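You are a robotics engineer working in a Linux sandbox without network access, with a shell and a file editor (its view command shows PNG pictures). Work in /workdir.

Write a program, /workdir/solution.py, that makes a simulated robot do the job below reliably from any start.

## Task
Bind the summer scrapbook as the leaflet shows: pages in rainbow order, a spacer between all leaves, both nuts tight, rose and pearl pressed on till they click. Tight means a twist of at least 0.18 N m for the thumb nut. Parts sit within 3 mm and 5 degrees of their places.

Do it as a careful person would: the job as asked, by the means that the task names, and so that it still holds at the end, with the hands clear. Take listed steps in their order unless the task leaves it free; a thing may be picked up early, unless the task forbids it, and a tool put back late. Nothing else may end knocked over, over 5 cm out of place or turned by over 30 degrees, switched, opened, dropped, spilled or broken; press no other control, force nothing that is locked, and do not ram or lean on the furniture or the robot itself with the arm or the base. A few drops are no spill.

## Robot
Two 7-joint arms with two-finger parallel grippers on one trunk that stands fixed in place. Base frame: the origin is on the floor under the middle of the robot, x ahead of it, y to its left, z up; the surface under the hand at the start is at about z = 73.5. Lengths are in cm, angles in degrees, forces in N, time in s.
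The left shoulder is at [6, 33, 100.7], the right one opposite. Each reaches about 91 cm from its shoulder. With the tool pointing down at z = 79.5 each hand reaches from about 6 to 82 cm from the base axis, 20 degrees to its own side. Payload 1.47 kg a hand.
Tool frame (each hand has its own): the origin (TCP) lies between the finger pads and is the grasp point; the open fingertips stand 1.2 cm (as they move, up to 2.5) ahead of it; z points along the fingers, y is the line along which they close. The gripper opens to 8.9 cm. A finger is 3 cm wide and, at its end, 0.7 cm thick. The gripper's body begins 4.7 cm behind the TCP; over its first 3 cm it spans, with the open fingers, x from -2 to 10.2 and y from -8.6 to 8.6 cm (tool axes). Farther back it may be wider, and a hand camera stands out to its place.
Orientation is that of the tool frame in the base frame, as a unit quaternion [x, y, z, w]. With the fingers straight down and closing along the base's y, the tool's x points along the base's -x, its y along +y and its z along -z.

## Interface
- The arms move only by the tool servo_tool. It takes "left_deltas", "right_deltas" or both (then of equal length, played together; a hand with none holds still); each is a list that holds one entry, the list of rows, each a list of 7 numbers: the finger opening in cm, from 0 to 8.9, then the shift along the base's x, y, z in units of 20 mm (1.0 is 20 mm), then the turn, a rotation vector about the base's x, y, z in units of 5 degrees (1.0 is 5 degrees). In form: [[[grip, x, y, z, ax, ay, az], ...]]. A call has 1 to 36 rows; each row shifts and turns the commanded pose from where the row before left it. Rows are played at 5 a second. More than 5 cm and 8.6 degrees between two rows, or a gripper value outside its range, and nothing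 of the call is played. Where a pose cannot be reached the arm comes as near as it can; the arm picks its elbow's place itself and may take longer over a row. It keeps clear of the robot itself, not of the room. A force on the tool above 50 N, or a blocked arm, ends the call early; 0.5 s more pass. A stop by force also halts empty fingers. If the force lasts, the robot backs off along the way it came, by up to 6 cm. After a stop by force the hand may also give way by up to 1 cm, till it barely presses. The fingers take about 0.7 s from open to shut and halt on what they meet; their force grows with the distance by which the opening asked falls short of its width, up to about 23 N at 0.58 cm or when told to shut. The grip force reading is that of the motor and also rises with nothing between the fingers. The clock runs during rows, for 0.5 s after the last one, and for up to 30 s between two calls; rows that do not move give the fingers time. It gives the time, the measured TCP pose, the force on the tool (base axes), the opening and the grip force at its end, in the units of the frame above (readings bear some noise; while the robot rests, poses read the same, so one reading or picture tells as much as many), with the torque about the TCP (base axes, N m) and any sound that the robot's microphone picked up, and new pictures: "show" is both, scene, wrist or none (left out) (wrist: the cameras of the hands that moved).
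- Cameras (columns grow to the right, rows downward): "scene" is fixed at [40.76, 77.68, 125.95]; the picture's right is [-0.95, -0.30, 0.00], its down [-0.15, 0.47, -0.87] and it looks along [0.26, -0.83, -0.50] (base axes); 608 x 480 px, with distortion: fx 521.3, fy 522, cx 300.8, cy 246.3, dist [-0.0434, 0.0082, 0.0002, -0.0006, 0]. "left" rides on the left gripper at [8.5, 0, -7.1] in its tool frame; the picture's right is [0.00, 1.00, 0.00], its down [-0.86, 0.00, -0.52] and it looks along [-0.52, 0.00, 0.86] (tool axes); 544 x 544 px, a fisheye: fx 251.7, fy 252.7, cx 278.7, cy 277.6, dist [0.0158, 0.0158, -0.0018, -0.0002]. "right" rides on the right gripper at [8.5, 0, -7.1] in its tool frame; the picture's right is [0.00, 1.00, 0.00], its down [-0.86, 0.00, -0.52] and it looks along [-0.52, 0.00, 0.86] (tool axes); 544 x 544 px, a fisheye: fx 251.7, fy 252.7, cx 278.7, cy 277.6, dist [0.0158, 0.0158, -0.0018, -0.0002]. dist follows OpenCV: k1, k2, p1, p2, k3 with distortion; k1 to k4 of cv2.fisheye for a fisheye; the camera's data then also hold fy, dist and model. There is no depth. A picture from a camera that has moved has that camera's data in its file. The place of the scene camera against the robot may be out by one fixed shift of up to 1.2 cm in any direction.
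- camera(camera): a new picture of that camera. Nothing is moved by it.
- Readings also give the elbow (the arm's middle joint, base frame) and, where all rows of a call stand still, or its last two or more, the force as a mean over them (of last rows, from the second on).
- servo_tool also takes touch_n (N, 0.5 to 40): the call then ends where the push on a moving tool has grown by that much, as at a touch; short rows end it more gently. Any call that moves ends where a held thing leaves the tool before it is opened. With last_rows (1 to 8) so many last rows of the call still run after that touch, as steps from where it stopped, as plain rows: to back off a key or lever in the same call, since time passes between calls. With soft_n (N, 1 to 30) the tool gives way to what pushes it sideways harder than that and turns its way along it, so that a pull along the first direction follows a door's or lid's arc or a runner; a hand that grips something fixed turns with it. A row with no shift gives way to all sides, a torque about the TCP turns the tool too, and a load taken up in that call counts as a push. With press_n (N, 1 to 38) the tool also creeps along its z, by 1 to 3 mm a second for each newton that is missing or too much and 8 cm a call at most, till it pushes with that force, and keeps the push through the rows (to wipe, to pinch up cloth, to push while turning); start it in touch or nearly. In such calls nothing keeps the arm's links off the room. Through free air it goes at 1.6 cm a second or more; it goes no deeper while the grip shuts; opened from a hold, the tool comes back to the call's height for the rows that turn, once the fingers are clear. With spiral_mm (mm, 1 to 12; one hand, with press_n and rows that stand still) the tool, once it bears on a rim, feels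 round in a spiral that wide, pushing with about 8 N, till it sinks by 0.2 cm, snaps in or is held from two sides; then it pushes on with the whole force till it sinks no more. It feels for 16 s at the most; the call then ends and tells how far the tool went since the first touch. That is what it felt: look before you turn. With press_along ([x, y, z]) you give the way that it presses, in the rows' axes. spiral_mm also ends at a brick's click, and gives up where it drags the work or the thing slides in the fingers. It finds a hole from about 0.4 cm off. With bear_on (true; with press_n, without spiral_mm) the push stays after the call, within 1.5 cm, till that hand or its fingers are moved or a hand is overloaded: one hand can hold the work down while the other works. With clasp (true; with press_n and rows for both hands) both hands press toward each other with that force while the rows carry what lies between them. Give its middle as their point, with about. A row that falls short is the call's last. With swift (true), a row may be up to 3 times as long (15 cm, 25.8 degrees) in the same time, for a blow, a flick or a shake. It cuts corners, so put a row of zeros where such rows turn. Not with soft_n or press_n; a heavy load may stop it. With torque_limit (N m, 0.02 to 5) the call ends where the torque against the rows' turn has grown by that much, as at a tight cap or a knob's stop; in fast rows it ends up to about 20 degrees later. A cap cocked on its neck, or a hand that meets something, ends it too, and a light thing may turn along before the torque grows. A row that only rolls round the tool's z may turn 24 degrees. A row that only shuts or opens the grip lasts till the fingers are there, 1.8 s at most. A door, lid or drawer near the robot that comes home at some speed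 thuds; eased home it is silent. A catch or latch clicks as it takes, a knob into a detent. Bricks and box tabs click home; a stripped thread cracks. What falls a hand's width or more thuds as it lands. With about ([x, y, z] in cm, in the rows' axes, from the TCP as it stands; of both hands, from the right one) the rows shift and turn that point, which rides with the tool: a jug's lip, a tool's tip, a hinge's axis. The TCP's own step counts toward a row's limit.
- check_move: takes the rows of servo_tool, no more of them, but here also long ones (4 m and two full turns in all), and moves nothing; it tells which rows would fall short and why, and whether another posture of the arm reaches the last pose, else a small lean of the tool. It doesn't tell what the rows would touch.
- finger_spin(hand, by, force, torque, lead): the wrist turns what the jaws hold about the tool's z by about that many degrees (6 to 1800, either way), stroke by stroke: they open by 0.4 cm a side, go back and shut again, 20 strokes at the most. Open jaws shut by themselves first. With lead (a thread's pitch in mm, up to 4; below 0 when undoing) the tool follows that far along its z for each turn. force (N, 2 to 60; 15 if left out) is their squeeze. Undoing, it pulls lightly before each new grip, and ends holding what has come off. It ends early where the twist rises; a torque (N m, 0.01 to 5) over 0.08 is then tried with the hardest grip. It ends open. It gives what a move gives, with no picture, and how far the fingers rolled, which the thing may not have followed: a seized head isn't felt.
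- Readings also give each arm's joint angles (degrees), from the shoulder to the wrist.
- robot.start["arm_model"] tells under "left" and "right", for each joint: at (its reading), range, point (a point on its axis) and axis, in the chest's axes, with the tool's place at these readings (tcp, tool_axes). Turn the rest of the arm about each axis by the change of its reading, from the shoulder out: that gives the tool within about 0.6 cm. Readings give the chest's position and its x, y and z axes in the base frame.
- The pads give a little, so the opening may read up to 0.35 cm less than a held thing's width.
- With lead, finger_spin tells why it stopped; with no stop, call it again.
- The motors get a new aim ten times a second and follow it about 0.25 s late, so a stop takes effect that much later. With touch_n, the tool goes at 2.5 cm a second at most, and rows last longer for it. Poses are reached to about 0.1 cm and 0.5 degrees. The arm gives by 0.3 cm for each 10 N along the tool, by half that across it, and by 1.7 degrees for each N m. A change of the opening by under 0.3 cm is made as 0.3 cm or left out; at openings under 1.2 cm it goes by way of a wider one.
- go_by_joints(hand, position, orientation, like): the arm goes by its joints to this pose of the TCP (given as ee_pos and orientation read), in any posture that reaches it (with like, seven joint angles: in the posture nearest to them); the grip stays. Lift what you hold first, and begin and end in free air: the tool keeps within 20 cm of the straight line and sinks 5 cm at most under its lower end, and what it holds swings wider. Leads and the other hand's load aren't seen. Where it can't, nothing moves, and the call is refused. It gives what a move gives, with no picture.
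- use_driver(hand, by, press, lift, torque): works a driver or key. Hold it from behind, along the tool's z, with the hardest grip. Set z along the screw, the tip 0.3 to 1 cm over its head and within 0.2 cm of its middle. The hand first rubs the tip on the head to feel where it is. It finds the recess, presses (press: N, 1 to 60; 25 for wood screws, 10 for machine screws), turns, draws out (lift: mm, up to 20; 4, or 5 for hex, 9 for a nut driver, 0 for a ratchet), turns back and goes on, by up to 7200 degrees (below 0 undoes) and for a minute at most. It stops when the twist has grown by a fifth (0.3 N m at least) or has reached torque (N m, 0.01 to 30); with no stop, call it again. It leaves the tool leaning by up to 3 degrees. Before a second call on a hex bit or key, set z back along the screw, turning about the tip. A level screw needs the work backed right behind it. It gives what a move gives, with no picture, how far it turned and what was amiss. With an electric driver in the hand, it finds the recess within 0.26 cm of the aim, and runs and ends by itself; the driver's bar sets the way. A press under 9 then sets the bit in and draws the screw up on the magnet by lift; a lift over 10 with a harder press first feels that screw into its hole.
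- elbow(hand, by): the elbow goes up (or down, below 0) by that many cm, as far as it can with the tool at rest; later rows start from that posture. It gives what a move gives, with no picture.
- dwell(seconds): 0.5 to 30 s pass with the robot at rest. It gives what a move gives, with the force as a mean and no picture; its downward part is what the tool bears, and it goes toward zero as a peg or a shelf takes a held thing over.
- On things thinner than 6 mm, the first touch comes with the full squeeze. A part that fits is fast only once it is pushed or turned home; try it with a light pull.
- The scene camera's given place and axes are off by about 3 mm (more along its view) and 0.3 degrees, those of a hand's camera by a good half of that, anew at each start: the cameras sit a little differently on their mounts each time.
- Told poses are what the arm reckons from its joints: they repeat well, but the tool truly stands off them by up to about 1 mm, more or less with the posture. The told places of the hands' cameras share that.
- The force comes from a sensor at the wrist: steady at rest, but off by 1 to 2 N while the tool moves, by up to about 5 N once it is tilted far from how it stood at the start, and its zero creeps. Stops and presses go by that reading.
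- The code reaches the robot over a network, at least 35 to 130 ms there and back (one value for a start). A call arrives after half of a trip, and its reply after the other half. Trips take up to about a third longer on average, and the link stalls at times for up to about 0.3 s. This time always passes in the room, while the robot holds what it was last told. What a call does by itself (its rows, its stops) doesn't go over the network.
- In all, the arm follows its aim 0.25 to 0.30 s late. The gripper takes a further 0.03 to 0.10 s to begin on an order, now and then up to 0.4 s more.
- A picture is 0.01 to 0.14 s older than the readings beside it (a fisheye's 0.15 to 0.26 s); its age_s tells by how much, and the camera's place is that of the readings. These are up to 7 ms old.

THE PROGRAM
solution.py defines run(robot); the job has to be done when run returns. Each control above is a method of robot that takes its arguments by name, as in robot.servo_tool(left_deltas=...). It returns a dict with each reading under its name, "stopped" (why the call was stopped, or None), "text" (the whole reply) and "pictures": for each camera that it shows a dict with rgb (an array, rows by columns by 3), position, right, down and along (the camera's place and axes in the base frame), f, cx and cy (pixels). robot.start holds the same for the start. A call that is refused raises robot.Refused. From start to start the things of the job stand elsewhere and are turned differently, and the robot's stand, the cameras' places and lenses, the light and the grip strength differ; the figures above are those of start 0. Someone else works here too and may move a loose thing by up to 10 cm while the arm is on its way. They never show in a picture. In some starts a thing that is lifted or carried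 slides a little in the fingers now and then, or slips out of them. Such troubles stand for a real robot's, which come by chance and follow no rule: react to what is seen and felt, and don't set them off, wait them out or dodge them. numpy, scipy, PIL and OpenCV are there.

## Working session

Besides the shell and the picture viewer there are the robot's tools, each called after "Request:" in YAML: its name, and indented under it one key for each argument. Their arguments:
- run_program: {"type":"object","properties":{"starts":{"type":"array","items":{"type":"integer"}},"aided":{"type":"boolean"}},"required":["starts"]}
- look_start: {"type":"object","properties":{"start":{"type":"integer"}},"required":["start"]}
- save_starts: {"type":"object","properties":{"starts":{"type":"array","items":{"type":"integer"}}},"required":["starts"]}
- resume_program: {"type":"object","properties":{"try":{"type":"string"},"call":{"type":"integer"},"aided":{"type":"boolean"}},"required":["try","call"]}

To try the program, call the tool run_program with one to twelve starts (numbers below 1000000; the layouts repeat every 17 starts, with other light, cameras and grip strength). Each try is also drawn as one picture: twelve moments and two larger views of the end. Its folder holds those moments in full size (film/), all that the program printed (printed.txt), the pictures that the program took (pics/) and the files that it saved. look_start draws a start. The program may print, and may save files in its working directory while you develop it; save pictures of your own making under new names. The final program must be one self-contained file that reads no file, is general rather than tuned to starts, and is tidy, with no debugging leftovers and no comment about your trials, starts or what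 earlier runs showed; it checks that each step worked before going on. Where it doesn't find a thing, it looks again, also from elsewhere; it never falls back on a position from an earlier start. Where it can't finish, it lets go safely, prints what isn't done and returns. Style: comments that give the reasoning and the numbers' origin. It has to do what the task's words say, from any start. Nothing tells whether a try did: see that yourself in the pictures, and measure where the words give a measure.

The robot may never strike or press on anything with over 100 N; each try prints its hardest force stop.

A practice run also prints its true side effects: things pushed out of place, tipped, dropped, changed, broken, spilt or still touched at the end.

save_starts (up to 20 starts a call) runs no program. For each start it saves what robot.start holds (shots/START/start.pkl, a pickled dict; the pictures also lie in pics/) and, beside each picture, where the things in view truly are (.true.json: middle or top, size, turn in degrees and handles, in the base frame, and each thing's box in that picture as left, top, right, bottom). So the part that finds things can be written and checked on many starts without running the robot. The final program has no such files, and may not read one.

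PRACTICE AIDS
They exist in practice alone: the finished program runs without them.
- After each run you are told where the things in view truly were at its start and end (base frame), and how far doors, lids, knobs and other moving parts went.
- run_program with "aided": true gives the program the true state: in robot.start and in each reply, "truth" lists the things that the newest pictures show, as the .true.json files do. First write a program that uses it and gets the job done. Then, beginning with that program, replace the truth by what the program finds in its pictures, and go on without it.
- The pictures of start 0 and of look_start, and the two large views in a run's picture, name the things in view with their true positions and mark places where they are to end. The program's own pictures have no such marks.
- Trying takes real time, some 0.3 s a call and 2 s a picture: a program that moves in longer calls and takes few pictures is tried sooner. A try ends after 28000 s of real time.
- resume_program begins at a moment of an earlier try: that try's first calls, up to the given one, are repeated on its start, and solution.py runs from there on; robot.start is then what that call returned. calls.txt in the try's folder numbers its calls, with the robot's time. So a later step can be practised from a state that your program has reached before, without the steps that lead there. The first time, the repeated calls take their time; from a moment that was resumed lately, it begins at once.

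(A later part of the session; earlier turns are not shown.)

View /workdir/tmp/c.png

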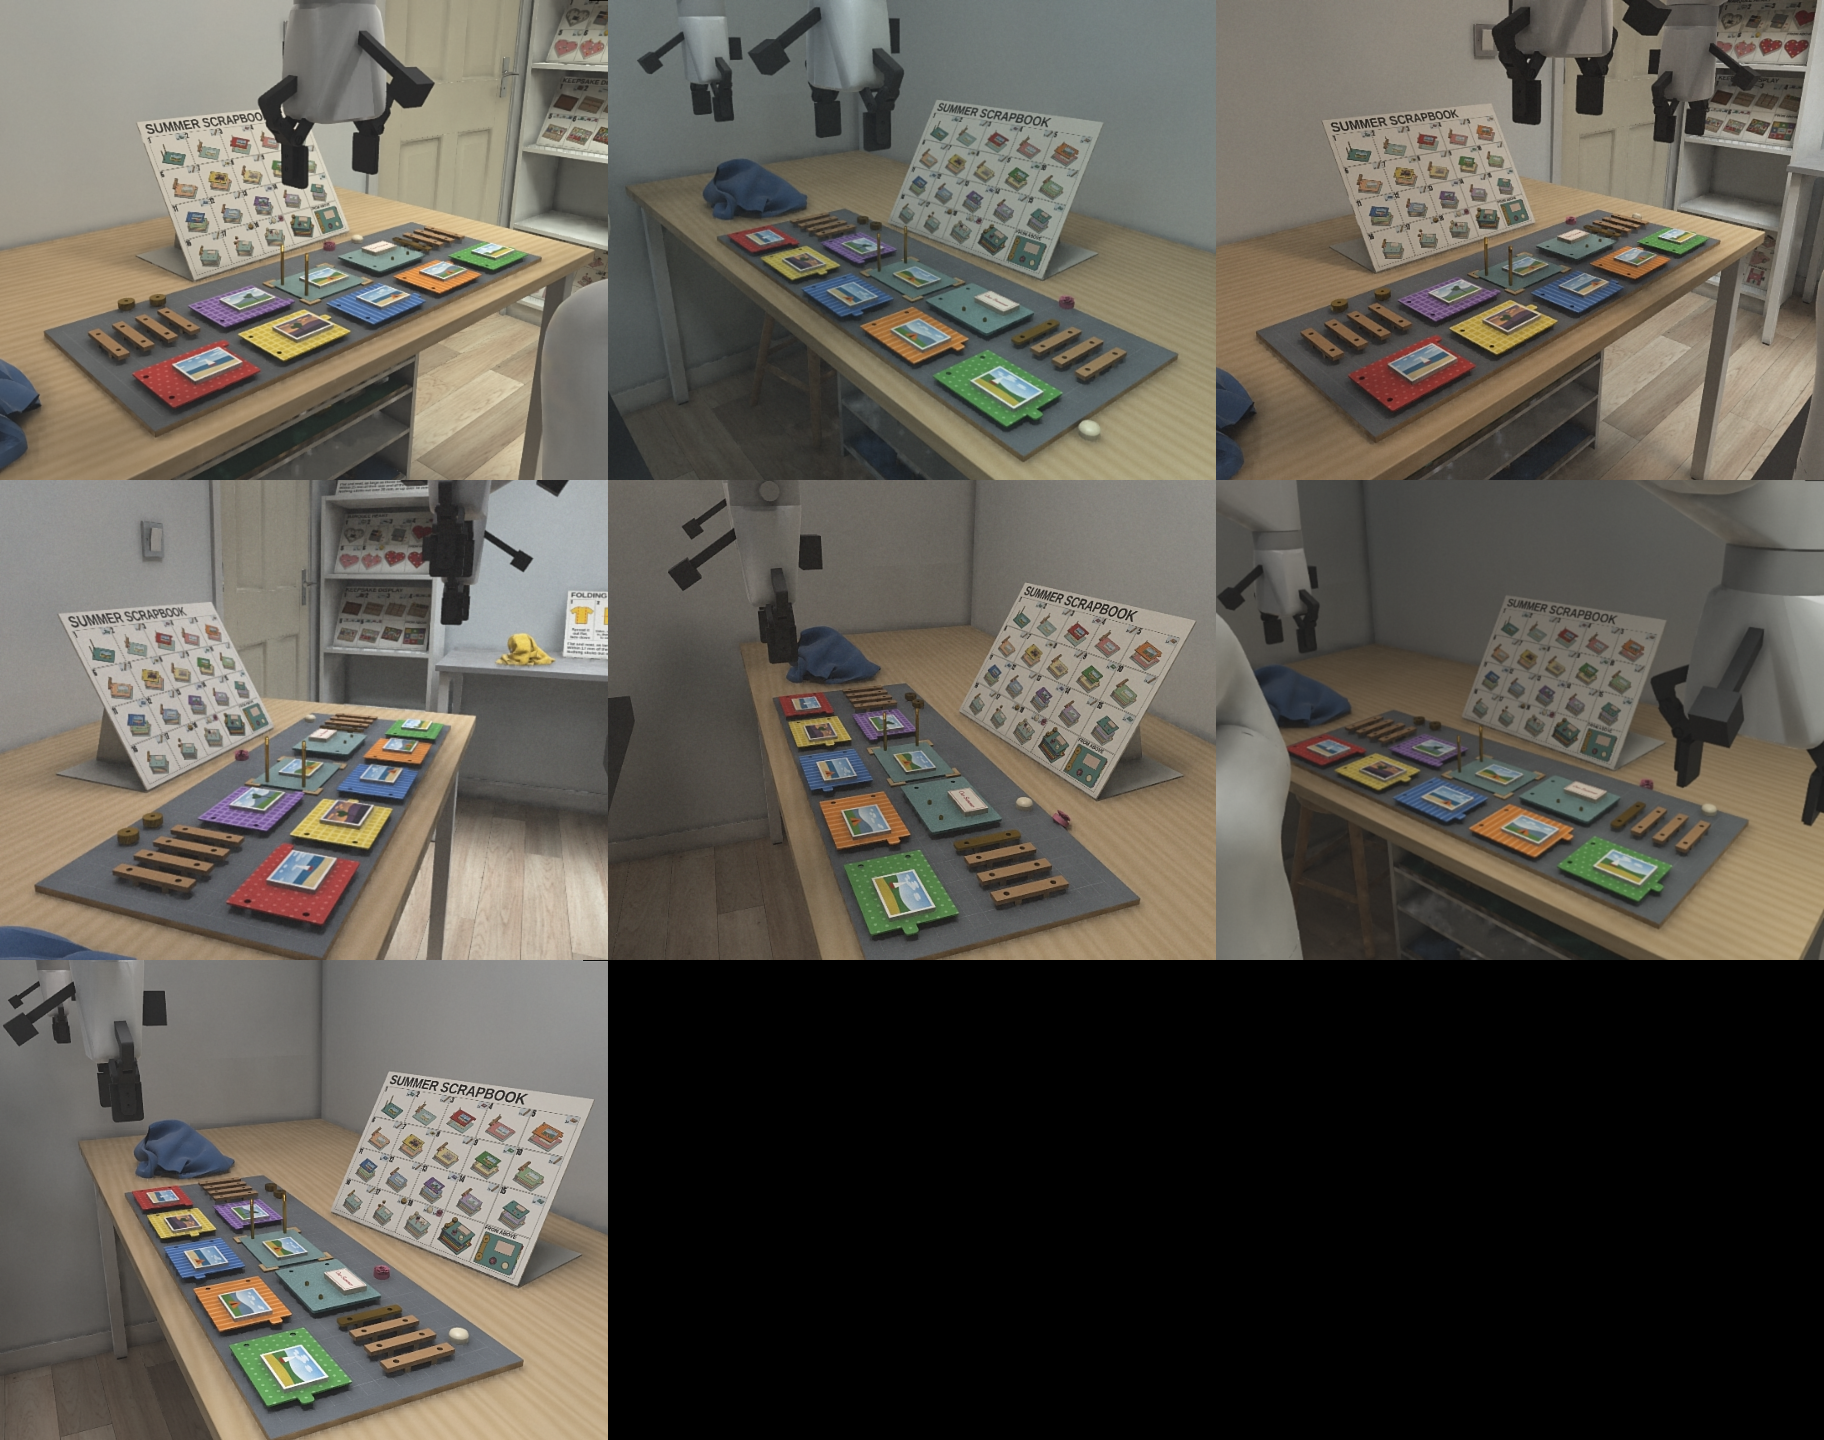

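```bash
cd /workdir; mkdir -p dev; cat > dev/base.py <<'EOF'
import numpy as np, pickle, time
from scipy.spatial.transform import Rotation as Rot
DOWN = Rot.from_quat([0,1,0,0])
def ori(yaw=0,pitch=0,roll=0):
    return Rot.from_euler('z',yaw,degrees=True)*Rot.from_euler('y',pitch,degrees=True)*Rot.from_euler('x',roll,degrees=True)*DOWN
class H:
    def __init__(s,robot,side,st):
        s.r=robot; s.side=side; s.st=st; s.g=min(8.9,st['r'][side+'_finger_gap'])
        if s.g>8.7: s.g=8.9
    @property
    def p(s): return np.array(s.st['r'][s.side+'_ee_pos'])
    @property
    def R(s): return Rot.from_quat(s.st['r'][s.side+'_orientation'])
    @property
    def F(s): return np.array(s.st['r'][s.side+'_wrist_force'])
    @property
    def gap(s): return s.st['r'][s.side+'_finger_gap']
    def rows(s,rows,**k):
        r=s.r.servo_tool(**{s.side+'_deltas':[[list(map(float,x)) for x in rows]]},**k); s.st['r']=r; return r
    def go(s,p=None,R=None,g=None,step=4.,still=0,**k):
        if g is not None: s.g=g
        d=np.zeros(3) if p is None else np.array(p,float)-s.p
        w=np.zeros(3) if R is None else (R*s.R.inv()).as_rotvec(degrees=True)
        n=int(max(1,np.ceil(np.linalg.norm(d)/step),np.ceil(np.linalg.norm(w)/8)))
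        n=min(n,36-still)
        return s.rows([[s.g,*(d/n/2),*(w/n/5)]]*n+[[s.g,0,0,0,0,0,0]]*still,**k)
    def grip(s,g,**k):
        s.g=g; return s.rows([[g,0,0,0,0,0,0]]*2,**k)
    def say(s,tag=''):
        r=s.st['r']; print(tag,s.side,'t',r['t'],s.p,r[s.side+'_orientation'],'F',s.F,'T',r[s.side+'_wrist_torque'],'gap',s.gap,'gf',r[s.side+'_grip_force'],r['stopped'])
    def pic(s,name):
        r=s.r.camera(camera=s.side)
        d=dict(r['pictures'][s.side]); d['p']=s.p; d['q']=s.R.as_quat(); d['gap']=s.gap; d['side']=s.side
        pickle.dump(d,open(name+'.pkl','wb')); return r
def hands(robot):
    st={'r':robot.start}
    return H(robot,'left',st),H(robot,'right',st)
EOF
cat dev/base.py > solution.py; cat >> solution.py <<'EOF'
def run(robot):
    L,R=hands(robot)
    t0=time.time()
    r=L.go([66,35,88],ori(),still=2); print(r['text']); print([k for k in r])
    r=L.pic('l_spacers'); print(r['text']); print([k for k in r]); print({k:v for k,v in r['pictures']['left'].items() if k!='rgb'})
    L.go([72,33,81],ori(),still=2); L.say(); L.pic('l_spacers2')
    L.go([79,30,80],ori(),still=2); L.say(); L.pic('l_nuts')
    L.go([60,33.6,82],ori(),still=2); L.say(); L.pic('l_red')
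    L.go([60,17.6,82],ori(),still=2); L.say(); L.pic('l_yellow')
    L.go([72,17.6,82],ori(),still=2); L.say(); L.pic('l_violet')
    L.go([72,17.6,90],ori(),still=2)
    L.go([72,3,88],ori(),still=2); L.say(); L.pic('l_back')
    L.go([62,3,86],ori(),still=2); L.say(); L.pic('l_back2')
    L.go([66,3,88],ori(-90),still=2); L.say(); L.pic('l_back3')
    L.go([66,14,84],ori(-90),still=2); L.say(); L.pic('l_back4')
    L.go([66,14,90],ori(-90),still=2)
    L.go([55,40,95],ori(0),still=2); L.say()
    R.go([60,1.1,92],ori(),still=2)
    R.go([59,1.1,82],ori(),still=2); R.say(); R.pic('r_blue')
    R.go([60,-15.4,82],ori(),still=2); R.say(); R.pic('r_orange')
    R.go([60,-31.4,82],ori(),still=2); R.say(); R.pic('r_green')
    R.go([73,-31,82],ori(),still=2); R.say(); R.pic('r_spacers')
    R.go([73,-15,82],ori(),still=2); R.say(); R.pic('r_cover')
    R.go([70,-20,98],ori(),still=2); R.say(); R.pic('r_over')
    R.go([72,-5,98],ori(0,-30),still=2); R.say(); R.pic('r_leaf')
    R.go([55,-30,98],ori(),still=2); R.say()
    print(time.time()-t0)
EOF
```

```text
(no output)
```

Request:
run_program:
  starts: [1]
  aided: true

```text
start 1: the program ran to its end; ended at 47 s after 39 calls; force stops 0; side effects: none; picture: runs/003_start1/film.png
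truly, at the start (base frame, cm): spacer strip middle [67.5, 39.1, 75.5], turned -90.0 degrees; scrapbook page middle [53.5, 33.6, 75.7], turned -90.0 degrees; spacer strip middle [67.5, 35.5, 75.5], turned -90.0 degrees; scrapbook page middle [53.5, -15.4, 75.7], turned -90.0 degrees; spacer strip middle [67.5, 31.9, 75.5], turned -90.0 degrees; scrapbook page middle [53.5, 17.6, 75.7], turned -90.0 degrees; spacer strip middle [67.5, 28.3, 75.5], turned -90.0 degrees; scrapbook page middle [53.5, -31.4, 75.7], turned -90.0 degrees; spacer strip middle [67.5, -28.9, 75.5], turned -90.0 degrees; scrapbook page middle [53.0, 1.1, 75.7], turned -90.0 degrees; spacer strip middle [67.5, -32.5, 75.5], turned -90.0 degrees; scrapbook page middle [66.3, 17.6, 75.7], turned -90.0 degrees; spacer strip middle [67.5, -36.1, 75.5], turned -90.0 degrees; scrapbook front cover middle [66.3, -15.0, 75.9], turned -90.0 degrees; binding bar middle [67.5, -25.3, 75.4], turned -90.0 degrees; thumb nut middle [75.2, 33.0, 75.1], turned 68.0 degrees
truly, at the end (base frame, cm): spacer strip middle [67.5, 39.1, 75.5], turned -90.0 degrees; scrapbook page middle [53.5, 33.6, 75.7], turned -90.0 degrees; spacer strip middle [67.5, 35.5, 75.5], turned -90.0 degrees; scrapbook page middle [53.5, -15.4, 75.7], turned -90.0 degrees; spacer strip middle [67.5, 31.9, 75.5], turned -90.0 degrees; scrapbook page middle [53.5, 17.6, 75.7], turned -90.0 degrees; spacer strip middle [67.5, 28.3, 75.5], turned -90.0 degrees; scrapbook page middle [53.5, -31.4, 75.7], turned -90.0 degrees; spacer strip middle [67.5, -28.9, 75.5], turned -90.0 degrees; scrapbook page middle [53.0, 1.1, 75.7], turned -90.0 degrees; spacer strip middle [67.5, -32.5, 75.5], turned -90.0 degrees; scrapbook page middle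 [66.3, 17.6, 75.7], turned -90.0 degrees; spacer strip middle [67.5, -36.1, 75.5], turned -90.0 degrees; scrapbook front cover middle [66.3, -15.0, 75.9], turned -90.0 degrees; binding bar middle [67.5, -25.3, 75.4], turned -90.0 degrees; thumb nut middle [75.2, 33.0, 75.1], turned 68.0 degrees
7.6 , 34.86, 95.05]), 'right': array([-2.4e-03,  1.0e+00, -4.0e-04]), 'down': array([0.8556, 0.0022, 0.5176]), 'along': array([ 0.5176,  0.0009, -0.8556]), 'f': 251.7, 'cx': 278.7, 'cy': 277.6, 'fy': 252.7, 'dist': array([ 0.0158,  0.0158, -0.0018, -0.0002]), 'model': 'fisheye', 'age_s': 0.245}
 left t 4.0 [72.01 33.   80.92] [-0.001, 1.0, 0.0, 0.0] F [-0.1  0.   0.2] T [-0.01, -0.03, 0.0] gap 8.87 gf 0.1 None
 left t 6.1 [78.21 30.5  80.18] [0.002, 1.0, 0.0, 0.001] F [ 0.1  0.1 -0.1] T [-0.01, 0.02, -0.01] gap 8.87 gf 0.1 None
 left t 9.5 [60.   33.46 82.02] [0.0, 1.0, 0.002, 0.0] F [-0.4 -0.1  0. ] T [0.01, -0.06, 0.0] gap 8.87 gf 0.0 None
 left t 11.5 [60.03 17.63 82.01] [0.0, 1.0, -0.004, -0.001] F [-0.1  0.1 -0.1] T [-0.02, -0.01, 0.0] gap 8.87 gf 0.1 None
 left t 13.3 [72.05 17.65 81.95] [0.0, 1.0, 0.002, 0.001] F [ 0.   0.  -0.1] T [-0.01, 0.0, 0.01] gap 8.87 gf 0.0 None
 left t 16.8 [71.86 10.08 88.94] [-0.001, 1.0, -0.004, 0.001] F [-0.2  0.5  0.3] T [-0.07, -0.03, 0.0] gap 8.87 gf 0.0 None
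 left t 18.9 [62.04  3.01 86.02] [-0.001, 1.0, 0.001, 0.001] F [0.1 0.  0. ] T [0.0, 0.02, 0.0] gap 8.87 gf 0.1 None
 left t 21.3 [64.4   3.08 87.2 ] [0.441, 0.897, -0.001, 0.0] F [ 0.4  0.2 -0.2] T [-0.03, 0.06, 0.0] gap 8.87 gf 0.1 None
 left t 22.4 [64.42  3.11 87.21] [0.441, 0.898, 0.0, -0.001] F [ 0.4  0.1 -0.1] T [-0.02, 0.06, 0.0] gap 8.87 gf 0.0 None
 left t 26.5 [54.95 40.04 95.02] [-0.001, 1.0, 0.002, 0.0] F [-0.2  0.1  0.2] T [-0.01, -0.03, 0.0] gap 8.87 gf 0.0 None
 right t 30.9 [59.04  1.07 82.03] [0.001, 1.0, -0.001, 0.0] F [0.2 0.  0. ] T [0.0, 0.03, -0.01] gap 8.87 gf 0.0 None
 right t 33.2 [ 59.97 -15.33  82.04] [-0.003, 1.0, 0.001, 0.0] F [ 0.   0.2 -0.3] T [-0.04, 0.01, 0.0] gap 8.87 gf 0.0 None
 right t 35.4 [ 60.03 -31.43  82.  ] [0.0, 1.0, 0.001, 0.0] F [ 0.1  0.2 -0.1] T [-0.02, 0.02, -0.03] gap 8.87 gf 0.1 None
 right t 37.5 [ 72.98 -30.98  81.96] [0.001, 1.0, 0.001, 0.0] F [ 0.1  0.  -0.3] T [-0.01, 0.02, -0.02] gap 8.87 gf 0.1 None
 right t 39.5 [ 72.94 -15.05  81.95] [0.001, 1.0, 0.0, 0.0] F [0.2 0.3 0. ] T [-0.03, 0.03, -0.01] gap 8.87 gf 0.0 None
 right t 41.8 [ 69.99 -19.98  98.03] [0.001, 1.0, 0.001, 0.0] F [ 0.1  0.2 -0.4] T [-0.03, 0.03, -0.02] gap 8.87 gf 0.1 None
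 right t 43.8 [72.02 -4.97 97.97] [0.0, 0.966, -0.002, 0.258] F [ 0.4  0.1 -0.2] T [0.0, 0.01, -0.07] gap 8.87 gf 0.1 None
 right t 47.0 [ 54.97 -30.02  98.03] [0.0, 1.0, -0.001, 0.001] F [ 0.2  0.1 -0.2] T [-0.02, 0.04, -0.01] gap 8.87 gf 0.1 None
39.516417026519775
```

```bash
cd /workdir; ls runs/003_start1 runs/003_start1/*/ | head -80 | tr '\n' ' '; head -c 3500 runs/003_start1/printed.txt | cut -c1-600; cut -c1-250 runs/003_start1/calls.txt | head -30
```

```text
runs/003_start1: calls.txt film film.png l_back.pkl l_back2.pkl l_back3.pkl l_back4.pkl l_nuts.pkl l_red.pkl l_spacers.pkl l_spacers2.pkl l_violet.pkl l_yellow.pkl pics printed.txt r_blue.pkl r_cover.pkl r_green.pkl r_leaf.pkl r_orange.pkl r_over.pkl r_spacers.pkl solution.py  runs/003_start1/film/: 00_0s.png 01_6s.png 02_12s.png 03_12s.png 04_17s.png 05_22s.png 06_29s.png 07_35s.png 08_42s.png 09_42s.png 10_47s.png 11_47s.png  runs/003_start1/pics/: 000_left.json 000_left.png 000_right.json 000_right.png 000_scene.json 000_scene.png 002_left.json 002_left.png 004_left.json 004_left.png 007_left.json 007_left.png 009_left.json 009_left.png 012_left.json 012_left.png 014_left.json 014_left.png 018_left.json 018_left.png 020_left.json 020_left.png 022_left.json 022_left.png 025_left.json 025_left.png 031_right.json 031_right.png 033_right.json 033_right.png 036_right.json 036_right.png 038_right.json 038_right.png 040_right.json 040_right.png 043_right.json 043_right.png 045_right.json 045_right.png t: 2.1
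left_ee_pos: [66.02, 34.99, 88.01]
left_orientation: [-0.001, 1.0, 0.0, 0.0]
left_wrist_force: [-0.1, 0.4, -0.2]
left_mean force: [0.34, 0.6, -0.33]
left_wrist_torque: [-0.06, -0.02, 0.0]
left_finger_gap: 8.87
left_grip_force: 0.2
left_joint angles: [129.6, -56.5, -106.6, 87.5, -54.9, 77.6, -151.8]
left_elbow: [26.01, 49.19, 115.59]
right_ee_pos: [42.36, -18.77, 106.17]
right_orientation: [0.001, 1.0, -0.001, 0.0]
right_wrist_force: [0.0, 0.2, 0.0]
right_mean force: [-0.02, 0.05, -0.03]
right_wrist_torque: [-0.02, 0.01, -0.01]
right_finger_gap: 8.87
right_grip_force: 0.1
right_joint angles: [82.2, -28.7, -48.0, 118.0, -21.1, 82.7, -139.1]
right_elbow: [8.41, -44.41, 128.08]
left joints allow a turn about the tool's z of: [30.0, -350.0]
chest position: [-0.01, 0.01, 100.7]
chest axes: [[1.0, 0.0, 0.0], [0.0, 1.0, 0.0], [0.0, 0.0, 1.0]]
['stopped', 'text', 't', 'left_ee_pos', 'left_orientation', 'left_wrist_force', 'left_mean force', 'left_wrist_torque', 'left_finger_gap', 'left_grip_force', 'left_joint angles', 'left_elbow', 'right_ee_pos', 'right_orientation', 'right_wrist_force', 'right_mean force', 'right_wrist_torque', 'right_finger_gap', 'right_grip_force', 'right_joint angles', 'right_elbow', "left joints allow a turn about the tool's z of", 'chest position', 'chest axes', 'truth', 'pictures']
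taken
['stopped', 'text', 'taken', 'truth', 'pictures']
{'position': array([57.6 , 34.86, 95.05]), 'right': array([-2.4e-03,  1.0e+00, -4.0e-04]), 'down': array([0.8556, 0.0022, 0.5176]), 'along': array([ 0.5176,  0.0009, -0.8556]), 'f': 251.7, 'cx': 278.7, 'cy': 277.6, 'fy': 252.7, 'dist': array([ 0.0158,  0.0158, -0.0018, -0.0002]), 'model': 'fisheye', 'age_s': 0.245}
 left t 4.0 [72.01 33.   80.92] [-0.001, 1.0, 0.0, 0.0] F [-0.1  0.   0.2] T [-0.01, -0.03, 0.0] gap 8.87 gf 0.1 None
 left t 6.1 [78.21 30.5  80.18] [0.002, 1.0, 0.0, 0.001] F [ 0.1  0.1 -0.1] T [-0.01, 0.02, -0.01] gap 8.87 gf 0.1 None
 left t 9.5 [60.   33.46 82.02] [0.0, 1.0, 0.002, 0.0] F [-0.4 -0.1  0. ] T [0.01, -0.06, 0.0] gap 8.87 gf 0.0 None
 left t 11.5 [60.03 17.63 82.01] [0.0, 1.0, -0.004, -0.001] F [-0.1  0.1 -0.1] T [-0.02, -0.01, 0.0] gap 8.87 gf 0.1 None
 left t 13.3 [72.05 17.65 81.95] [0.0, 1.0, 0.002, 0.001] F [ 0.   0.  -0.1] T [-0.01, 0.0, 0.01] gap 8.87 gf 0.0 None
 left t 16.8 [71.86 10.08 88.94] [-0.001, 1.0, -0.004, 0.001] F [-0.2  0.5  0.3] T [-0.07, -0.03, 0.0] gap 8.87 gf 0.0 None
 left t 18.9 [62.04  3.01 86.02] [-0.001, 1.0, 0.001, 0.001] F [0.1 0.  0. ] T [0.0, 0.02, 0.0] gap 8.87 gf 0.1 None
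 left t 21.3 [64.4   3.08 87.2 ] [0.441, 0.897, -0.001, 0.0] F [ 0.4  0.2 -0.2] T [-0.03, 0.06, 0.0] gap 8.87 gf 0.1 None
 left t 22.4 [64.42  3.11 87.21] [0.441, 0.898, 0.0, -0.001] F [ 0.4  0.1 -0.1] T [-0.02, 0.06, 0.0] gap 8.87 gf 0.0 None
 left t 26.5 [54.95 40.04 95.02] [-0.001, 1.0, 0.002, 0.0] F [-0.2  0.1  0.2] T [-0.01, -0.03, 0.0] gap 8.87 gf 0.0 None
 right t 30.9 [59.04  1.07 82.03] [0.001, 1.0, -0.001, 0.0] F [0.2 0.  0. ] T [0.0, 0.03, -0.01] gap 8.87 gf 0.0 None
 right t 33.2 [ 59.97 -15.33  82.04] [-0.003, 1.0, 0.001, 0.0] F [ 0.   0.2 -0.3] T [-0.04, 0.01, 0.0] gap 8.87 gf 0.0 None
 right t 35.4 [ 60.03 -31.43  82.  ] [0.0, 1.0, 0.001, 0.0] F [ 0.1  0.2 -0.1] T [-0.02, 0.02, -0.03] gap 8.87 gf 0.1 None
 right t 37.5 [ 72.98 -30.98  81.96] [0.001, 1.0, 0.001, 0.0] F [ 0.1  0.  -0.3] T [-0.01, 0.02, -0.02] gap 8.87 gf 0.1 None
 right t 39.5 [ 72.94 -15.05  81.95] [0.001, 1.0, 0.0, 0.0] F [0.2 0.3 0. ] T [-0.03, 0.03, -0.01] gap 8.87 g
1 2.1 s servo_tool
2 2.2 s camera
3 4.0 s servo_tool
4 4.1 s camera
5 6.1 s servo_tool
6 6.3 s camera
7 9.5 s servo_tool
8 9.6 s camera
9 11.5 s servo_tool
10 11.6 s camera
11 13.3 s servo_tool
12 13.5 s camera
13 15.2 s servo_tool
14 16.8 s servo_tool
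15 16.9 s camera
16 18.9 s servo_tool
17 19.0 s camera
18 21.3 s servo_tool
19 21.4 s camera
20 22.4 s servo_tool
21 22.5 s camera
22 23.4 s servo_tool
23 26.5 s servo_tool
24 29.2 s servo_tool
25 30.9 s servo_tool
26 31.0 s camera
27 33.2 s servo_tool
28 33.3 s camera
29 35.4 s servo_tool
30 35.6 s camera
```

```bash
cd /workdir; cat > dev/vw.py <<'EOF'
import pickle, cv2, numpy as np
def load(f): return pickle.load(open(f,'rb'))
def project(c,P):
    P=np.asarray(P,float); d=P-np.asarray(c['position'])
    x=d@np.asarray(c['right']); y=d@np.asarray(c['down']); z=d@np.asarray(c['along'])
    k=c['dist']
    if c['model']=='fisheye':
        r=np.hypot(x,y)+1e-9; t=np.arctan2(r,z); t2=t*t
        s=t*(1+t2*(k[0]+t2*(k[1]+t2*(k[2]+t2*k[3]))))/r
        return np.stack([c['cx']+c['f']*x*s,c['cy']+c['fy']*y*s],-1)
    x=x/z;y=y/z;r2=x*x+y*y; s=1+k[0]*r2+k[1]*r2*r2
    return np.stack([c['cx']+c['f']*(x*s+2*k[2]*x*y+k[3]*(r2+2*x*x)),c['cy']+c['fy']*(y*s+k[2]*(r2+2*y*y)+2*k[3]*x*y)],-1)
def ortho(c,cx,cy,z,hx,hy,res=30):
    # picture: up = +x, left = +y
    xs=cx+hx-(np.arange(int(2*hx*res))+.5)/res; ys=cy+hy-(np.arange(int(2*hy*res))+.5)/res
    X,Y=np.meshgrid(xs,ys,indexing='ij'); uv=project(c,np.stack([X,Y,X*0+z],-1)).astype(np.float32)
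    return cv2.remap(c['rgb'],uv[...,0],uv[...,1],cv2.INTER_CUBIC)
def grid(im,cx,cy,hx,hy,res=30):
    im=im.copy()
    for x in range(int(np.ceil(cx-hx)),int(cx+hx)+1):
        v=int((cx+hx-x)*res); cv2.line(im,(0,v),(6,v),(255,255,0)); cv2.putText(im,str(x),(8,v+4),0,.35,(255,255,0))
    for y in range(int(np.ceil(cy-hy)),int(cy+hy)+1):
        u=int((cy+hy-y)*res); cv2.line(im,(u,0),(u,6),(255,255,0)); cv2.putText(im,str(y),(u-8,18),0,.35,(255,255,0))
    return im
def save(f,im): cv2.imwrite(f,np.ascontiguousarray(im[:,:,::-1]))
def tile(ims,n):
    h=max(i.shape[0] for i in ims); w=max(i.shape[1] for i in ims)
    ims=[np.pad(i,((0,h-i.shape[0]),(0,w-i.shape[1]),(0,0))) for i in ims]
    while len(ims)%n: ims.append(ims[0]*0)
    return np.vstack([np.hstack(ims[i:i+n]) for i in range(0,len(ims),n)])
EOF
cd dev; python3 -c "
from vw import *
d='../runs/003_start1/'
save('../tmp/a.png',tile([load(d+n+'.pkl')['rgb'] for n in ['l_spacers2','l_nuts','l_yellow','l_back2','r_cover','r_spacers']],3))
c=load(d+'r_leaf.pkl'); save('../tmp/b.png',cv2.resize(c['rgb'],None,fx=2,fy=2,interpolation=cv2.INTER_CUBIC))
"
```

```text
(no output)
```

View /workdir/tmp/a.png

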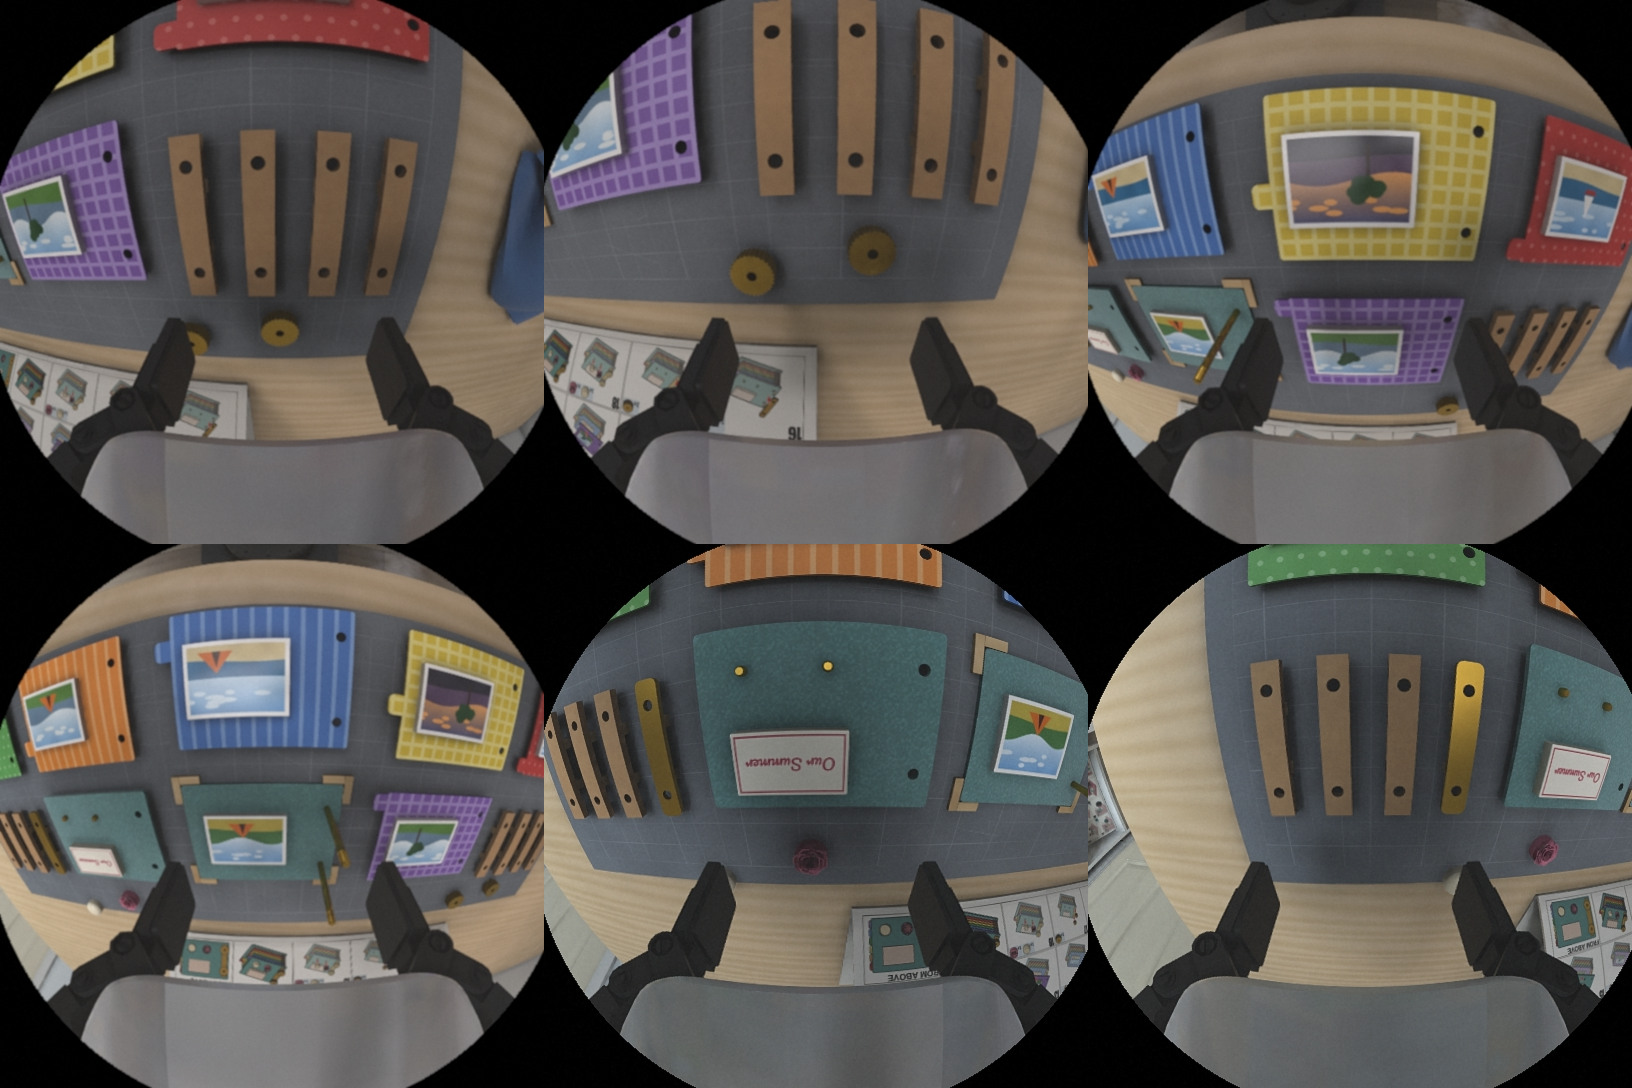

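View /workdir/tmp/b.png

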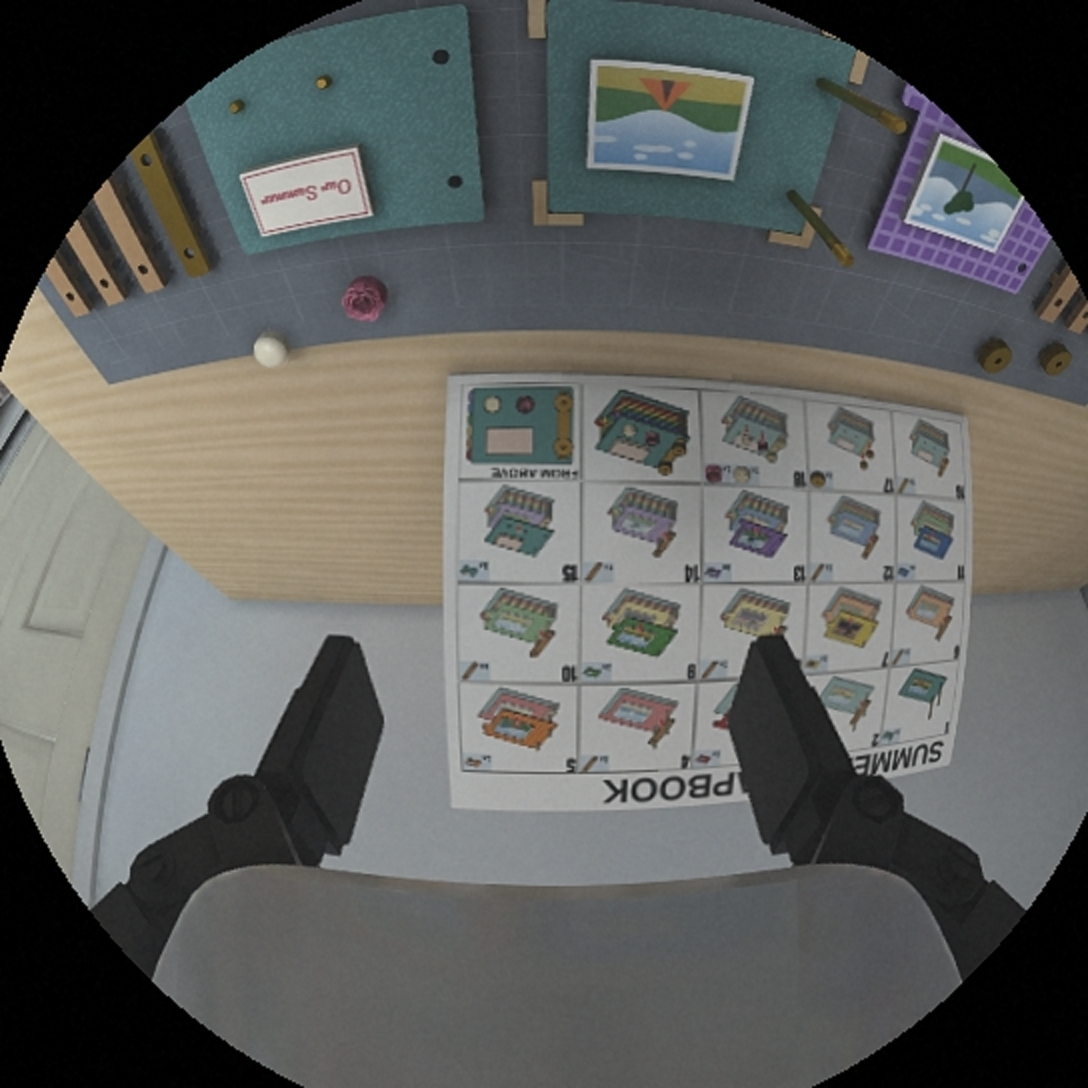

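```bash
cd /workdir/dev; python3 -c "
from vw import *
d='../runs/003_start1/'
def o(n,cx,cy,z,hx=6,hy=8,res=40): return grid(ortho(load(d+n+'.pkl'),cx,cy,z,hx,hy,res),cx,cy,hx,hy,res)
save('../tmp/a.png',tile([o('l_yellow',53.5,17.6,75.5),o('l_yellow',53.5,17.6,76.1),o('r_cover',66.3,-15,75.6),o('r_cover',66.3,-15,76.4),o('r_spacers',67.5,-30,75.8),o('r_leaf',66.3,1,74.7)],2))
"
```

```text
(no output)
```

View /workdir/tmp/a.png

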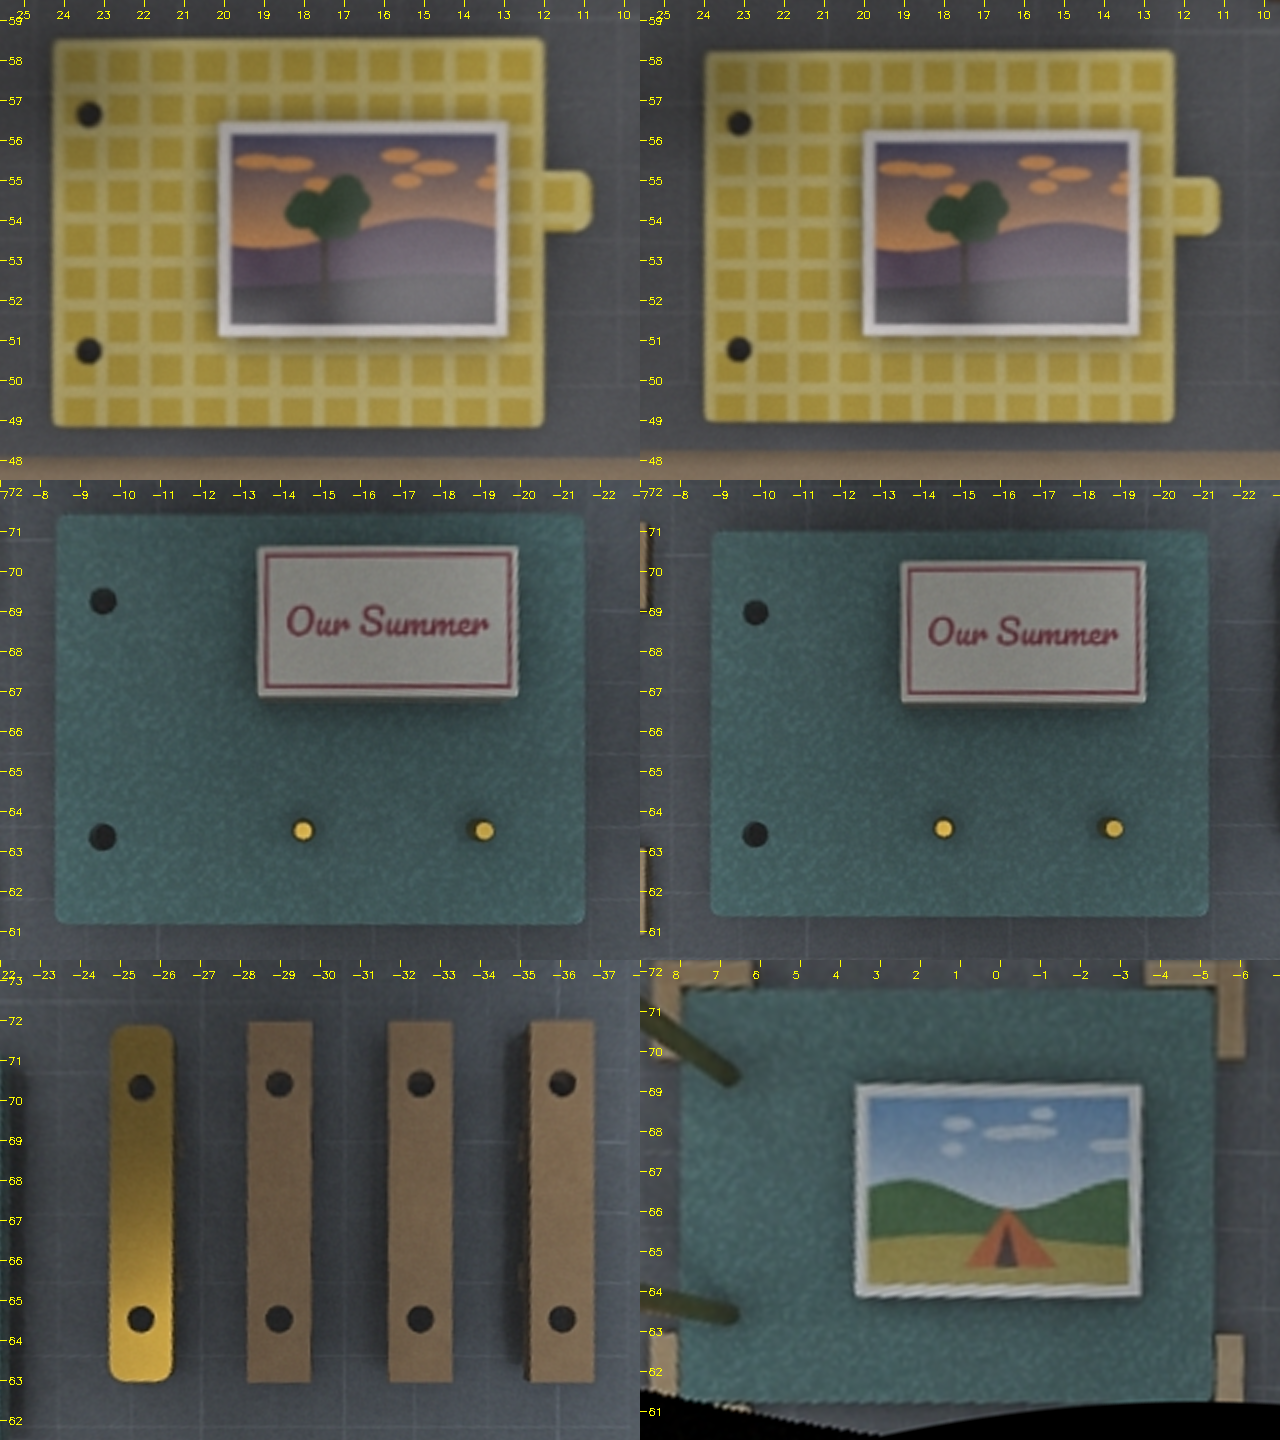

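```bash
cd /workdir; cat dev/base.py > solution.py; cat >> solution.py <<'EOF'
def run(robot):
    L,R=hands(robot)
    import sys
    def say(h,tag):
        r=h.st['r']; print(tag,r['t'],h.p,np.round((h.R*DOWN.inv()).as_rotvec(degrees=True),2),'F',h.F,r.get(h.side+'_mean force'),'gap',h.gap,r['stopped'])
    L.go([60.8,33,80],ori(),still=2); say(L,'a')
    for i in range(3):
        L.rows([[8.9,0,0,0,0,0,0]]*2); say(L,'zero')
    for i in range(3):
        L.go([60.8,33,80],ori(),still=2); say(L,'corr')
    for i in range(4):
        L.rows([[8.9,0,0.01,0,0,0,0]]); say(L,'+.02y')
    L.go([60.8,42.5,80],ori(90),still=2); say(L,'a')
    for g in [8.9,8,7,6,5,4,3,2,1,0]:
        L.grip(g); L.go([60.8,42.5,77.3],ori(90))
        r=L.go([60.8,42.5,74.5],step=0.1,touch_n=3); say(L,'touch %s'%g)
        if g==8: print(r['text'][:200], r['text'][-400:])
        L.go([60.8,42.5,78],ori(90))
        L.pic('gap%d'%g)
    L.go([55,40,95],ori(0),g=8.9)
    R.go([66.3,0,95],ori())
    R.go([66.3,6.5,87],ori(),still=2); R.pic('p0')
    R.go([61,6.5,86],ori(),still=2); R.pic('p1')
    R.go([66.3,0,87],ori(-90),still=2); R.pic('p2')
    R.go([66.3,-3,80],ori(-90),still=2); R.pic('p3')
    R.go([66.3,-3,88],ori(-90),still=2)
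    R.go([66.3,-3,88],ori(0),still=2)
    R.go([70,-5,79],ori(0),still=2); R.pic('p4')
    R.go([70,-20,82],ori(0),still=2)
    R.go([69,-31,79],ori(0,-30),still=2); R.pic('s0')
    R.go([69,-31,84],ori(0,0),still=2)
    R.go([67.5,-34,79],ori(-90,-30),still=2); R.pic('s1')
    R.go([69,-31,84],ori(0,0),still=2)
    R.go([78,-17,79],ori(0,-30),still=2); R.pic('s2')
    R.go([55,-30,98],ori(),still=2)
EOF
```

```text
(no output)
```

Request:
run_program:
  starts: [1]

```text
start 1: the program ran to its end; ended at 119 s after 86 calls; force stops 0; side effects: none; picture: runs/004_start1/film.png
truly, at the start (base frame, cm): spacer strip middle [67.5, 39.1, 75.5], turned -90.0 degrees; scrapbook page middle [53.5, 33.6, 75.7], turned -90.0 degrees; spacer strip middle [67.5, 35.5, 75.5], turned -90.0 degrees; scrapbook page middle [53.5, -15.4, 75.7], turned -90.0 degrees; spacer strip middle [67.5, 31.9, 75.5], turned -90.0 degrees; scrapbook page middle [53.5, 17.6, 75.7], turned -90.0 degrees; spacer strip middle [67.5, 28.3, 75.5], turned -90.0 degrees; scrapbook page middle [53.5, -31.4, 75.7], turned -90.0 degrees; spacer strip middle [67.5, -28.9, 75.5], turned -90.0 degrees; scrapbook page middle [53.0, 1.1, 75.7], turned -90.0 degrees; spacer strip middle [67.5, -32.5, 75.5], turned -90.0 degrees; scrapbook page middle [66.3, 17.6, 75.7], turned -90.0 degrees; spacer strip middle [67.5, -36.1, 75.5], turned -90.0 degrees; scrapbook front cover middle [66.3, -15.0, 75.9], turned -90.0 degrees; binding bar middle [67.5, -25.3, 75.4], turned -90.0 degrees; thumb nut middle [75.2, 33.0, 75.1], turned 68.0 degrees
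truly, at the end (base frame, cm): spacer strip middle [67.5, 39.1, 75.5], turned -90.0 degrees; scrapbook page middle [53.5, 33.6, 75.7], turned -90.0 degrees; spacer strip middle [67.5, 35.5, 75.5], turned -90.0 degrees; scrapbook page middle [53.5, -15.4, 75.7], turned -90.0 degrees; spacer strip middle [67.5, 31.9, 75.5], turned -90.0 degrees; scrapbook page middle [53.5, 17.6, 75.7], turned -90.0 degrees; spacer strip middle [67.5, 28.3, 75.5], turned -90.0 degrees; scrapbook page middle [53.5, -31.4, 75.7], turned -90.0 degrees; spacer strip middle [67.5, -28.9, 75.5], turned -90.0 degrees; scrapbook page middle [53.0, 1.1, 75.7], turned -90.0 degrees; spacer strip middle [67.5, -32.5, 75.5], turned -90.0 degrees; scrapbook page middle [66.3, 17.6, 75.7], turned -90.0 degrees; spacer strip middle [67.5, -36.1, 75.5], turned -90.0 degrees; scrapbook front cover middle [66.3, -15.0, 75.9], turned -90.0 degrees; binding bar middle [67.5, -25.3, 75.4], turned -90.0 degrees; thumb nut middle [75.2, 33.0, 75.1], turned 68.0 degrees
ee_pos: [60.83, 42.58, 75.98]
left_orientation: [0.707, -0.707, 0.0, 0.0]
left_wrist_force: [0.5, 0.5, 0.5]
left_wrist_torque: [-0.08, 0.03, 0.01]
left_finger_gap: 8.0
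left_grip_force: 0. 7, -48.0, 118.0, -21.1, 82.7, -139.1]
right_elbow: [8.41, -44.41, 128.08]
left joints allow a turn about the tool's z of: [110.0, -270.0]
chest position: [-0.01, 0.01, 100.7]
chest axes: [[1.0, 0.0, 0.0], [0.0, 1.0, 0.0], [0.0, 0.0, 1.0]]
stopped in row 17 (left hand): the force on the tool changed by as much as was asked; the commanded pose now lies on the row's line, as far along as the tool got
touch 7 37.2 [60.88 42.52 76.3 ] [-0. -0. 90.] F [0.4 0.4 0.5] None gap 6.99 stopped in row 14 (left hand): the force on the tool changed by as much as was asked; the commanded pose now lies on the row's line, as far along as the tool got
touch 6 43.4 [60.89 42.54 76.53] [-0. -0. 90.] F [0.3 0.4 0.7] None gap 6.0 stopped in row 11 (left hand): the force on the tool changed by as much as was asked; the commanded pose now lies on the row's line, as far along as the tool got
touch 5 49.3 [60.86 42.57 76.69] [-0. -0. 90.] F [0.2 0.4 0.3] None gap 4.99 stopped in row 9 (left hand): the force on the tool changed by as much as was asked; the commanded pose now lies on the row's line, as far along as the tool got
touch 4 54.5 [60.79 42.55 76.84] [-0. -0. 90.] F [ 0.2  0.5 -0.1] None gap 4.0 stopped in row 6 (left hand): the force on the tool changed by as much as was asked; the commanded pose now lies on the row's line, as far along as the tool got
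touch 3 59.9 [60.81 42.48 76.91] [-0. -0. 90.] F [0.1 0.3 0.3] None gap 2.99 stopped in row 8 (left hand): the force on the tool changed by as much as was asked; the commanded pose now lies on the row's line, as far along as the tool got
touch 2 65.5 [60.84 42.5  76.95] [-0. -0. 90.] F [0.  0.1 0.1] None gap 2.0 stopped in row 7 (left hand): the force on the tool changed by as much as was asked; the commanded pose now lies on the row's line, as far along as the tool got
touch 1 71.0 [60.84 42.54 76.91] [-0. -0. 90.] F [-0.1  0.5  0.6] None gap 0.99 stopped in row 7 (left hand): the force on the tool changed by as much as was asked; the commanded pose now lies on the row's line, as far along as the tool got
touch 0 76.5 [60.83 42.42 76.85] [-0. -0. 90.] F [ 0.2 -0.1  0.4] None gap 0.0 stopped in row 8 (left hand): the force on the tool changed by as much as was asked; the commanded pose now lies on the row's line, as far along as the tool got
```

```bash
cd /workdir; head -15 runs/004_start1/printed.txt | cut -c1-130; cd dev; python3 -c "
from vw import *
d='../runs/004_start1/'
save('../tmp/a.png',tile([load(d+n+'.pkl')['rgb'] for n in ['p0','p3','p4','s0','s1','s2']],3))
"
```

```text
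a 2.3 [60.85 32.99 80.02] [0.   0.   0.11] F [-0.3  0.1 -0.2] [0.18, 0.37, -0.55] gap 8.87 None
zero 3.4 [60.84 32.98 80.03] [0.   0.   0.11] F [-0.2  0.2 -0.2] [-0.19, 0.12, -0.13] gap 8.87 None
zero 4.5 [60.84 32.98 80.03] [0.   0.   0.11] F [-0.2  0.1 -0.1] [-0.18, 0.14, -0.14] gap 8.87 None
zero 5.6 [60.84 32.98 80.03] [0.   0.   0.11] F [-0.1  0.1  0. ] [-0.17, 0.11, -0.15] gap 8.87 None
corr 6.8 [60.84 32.98 80.03] [0.   0.   0.11] F [-0.2  0.2 -0.1] [-0.2, 0.09, -0.12] gap 8.87 None
corr 8.2 [60.75 32.97 80.  ] [ 0.    0.   -0.34] F [-0.4  0.2  0.3] [-0.4, 0.09, 0.17] gap 8.87 None
corr 9.5 [60.85 32.99 80.02] [0.   0.   0.11] F [-0.1 -0.1  0. ] [-0.17, -0.14, 0.05] gap 8.87 None
+.02y 10.3 [60.83 33.1  80.01] [0.   0.   0.11] F [-0.1 -0.1 -0.3] None gap 8.87 None
+.02y 11.2 [60.84 33.1  80.01] [0.   0.   0.11] F [ 0.  -0.1 -0.4] None gap 8.87 None
+.02y 12.1 [60.83 33.1  80.01] [0.   0.   0.11] F [ 0.   0.  -0.3] None gap 8.87 None
+.02y 13.0 [60.83 33.1  80.01] [0.   0.   0.11] F [-0.1 -0.1 -0.3] None gap 8.87 None
a 16.5 [60.84 42.46 79.98] [-0. -0. 90.] F [-0.4  0.1 -0.3] [-0.34, 0.15, -0.26] gap 8.87 None
touch 8.9 23.3 [60.76 42.51 75.67] [ 0.    0.   89.92] F [-0.7  0.2  0.7] None gap 8.87 stopped in row 20 (left hand): the force o
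touch 8 30.6 [60.83 42.58 75.98] [-0. -0. 90.] F [0.5 0.5 0.5] None gap 8.0 stopped in row 17 (left hand): the force on the tool c
t: 30.6
```

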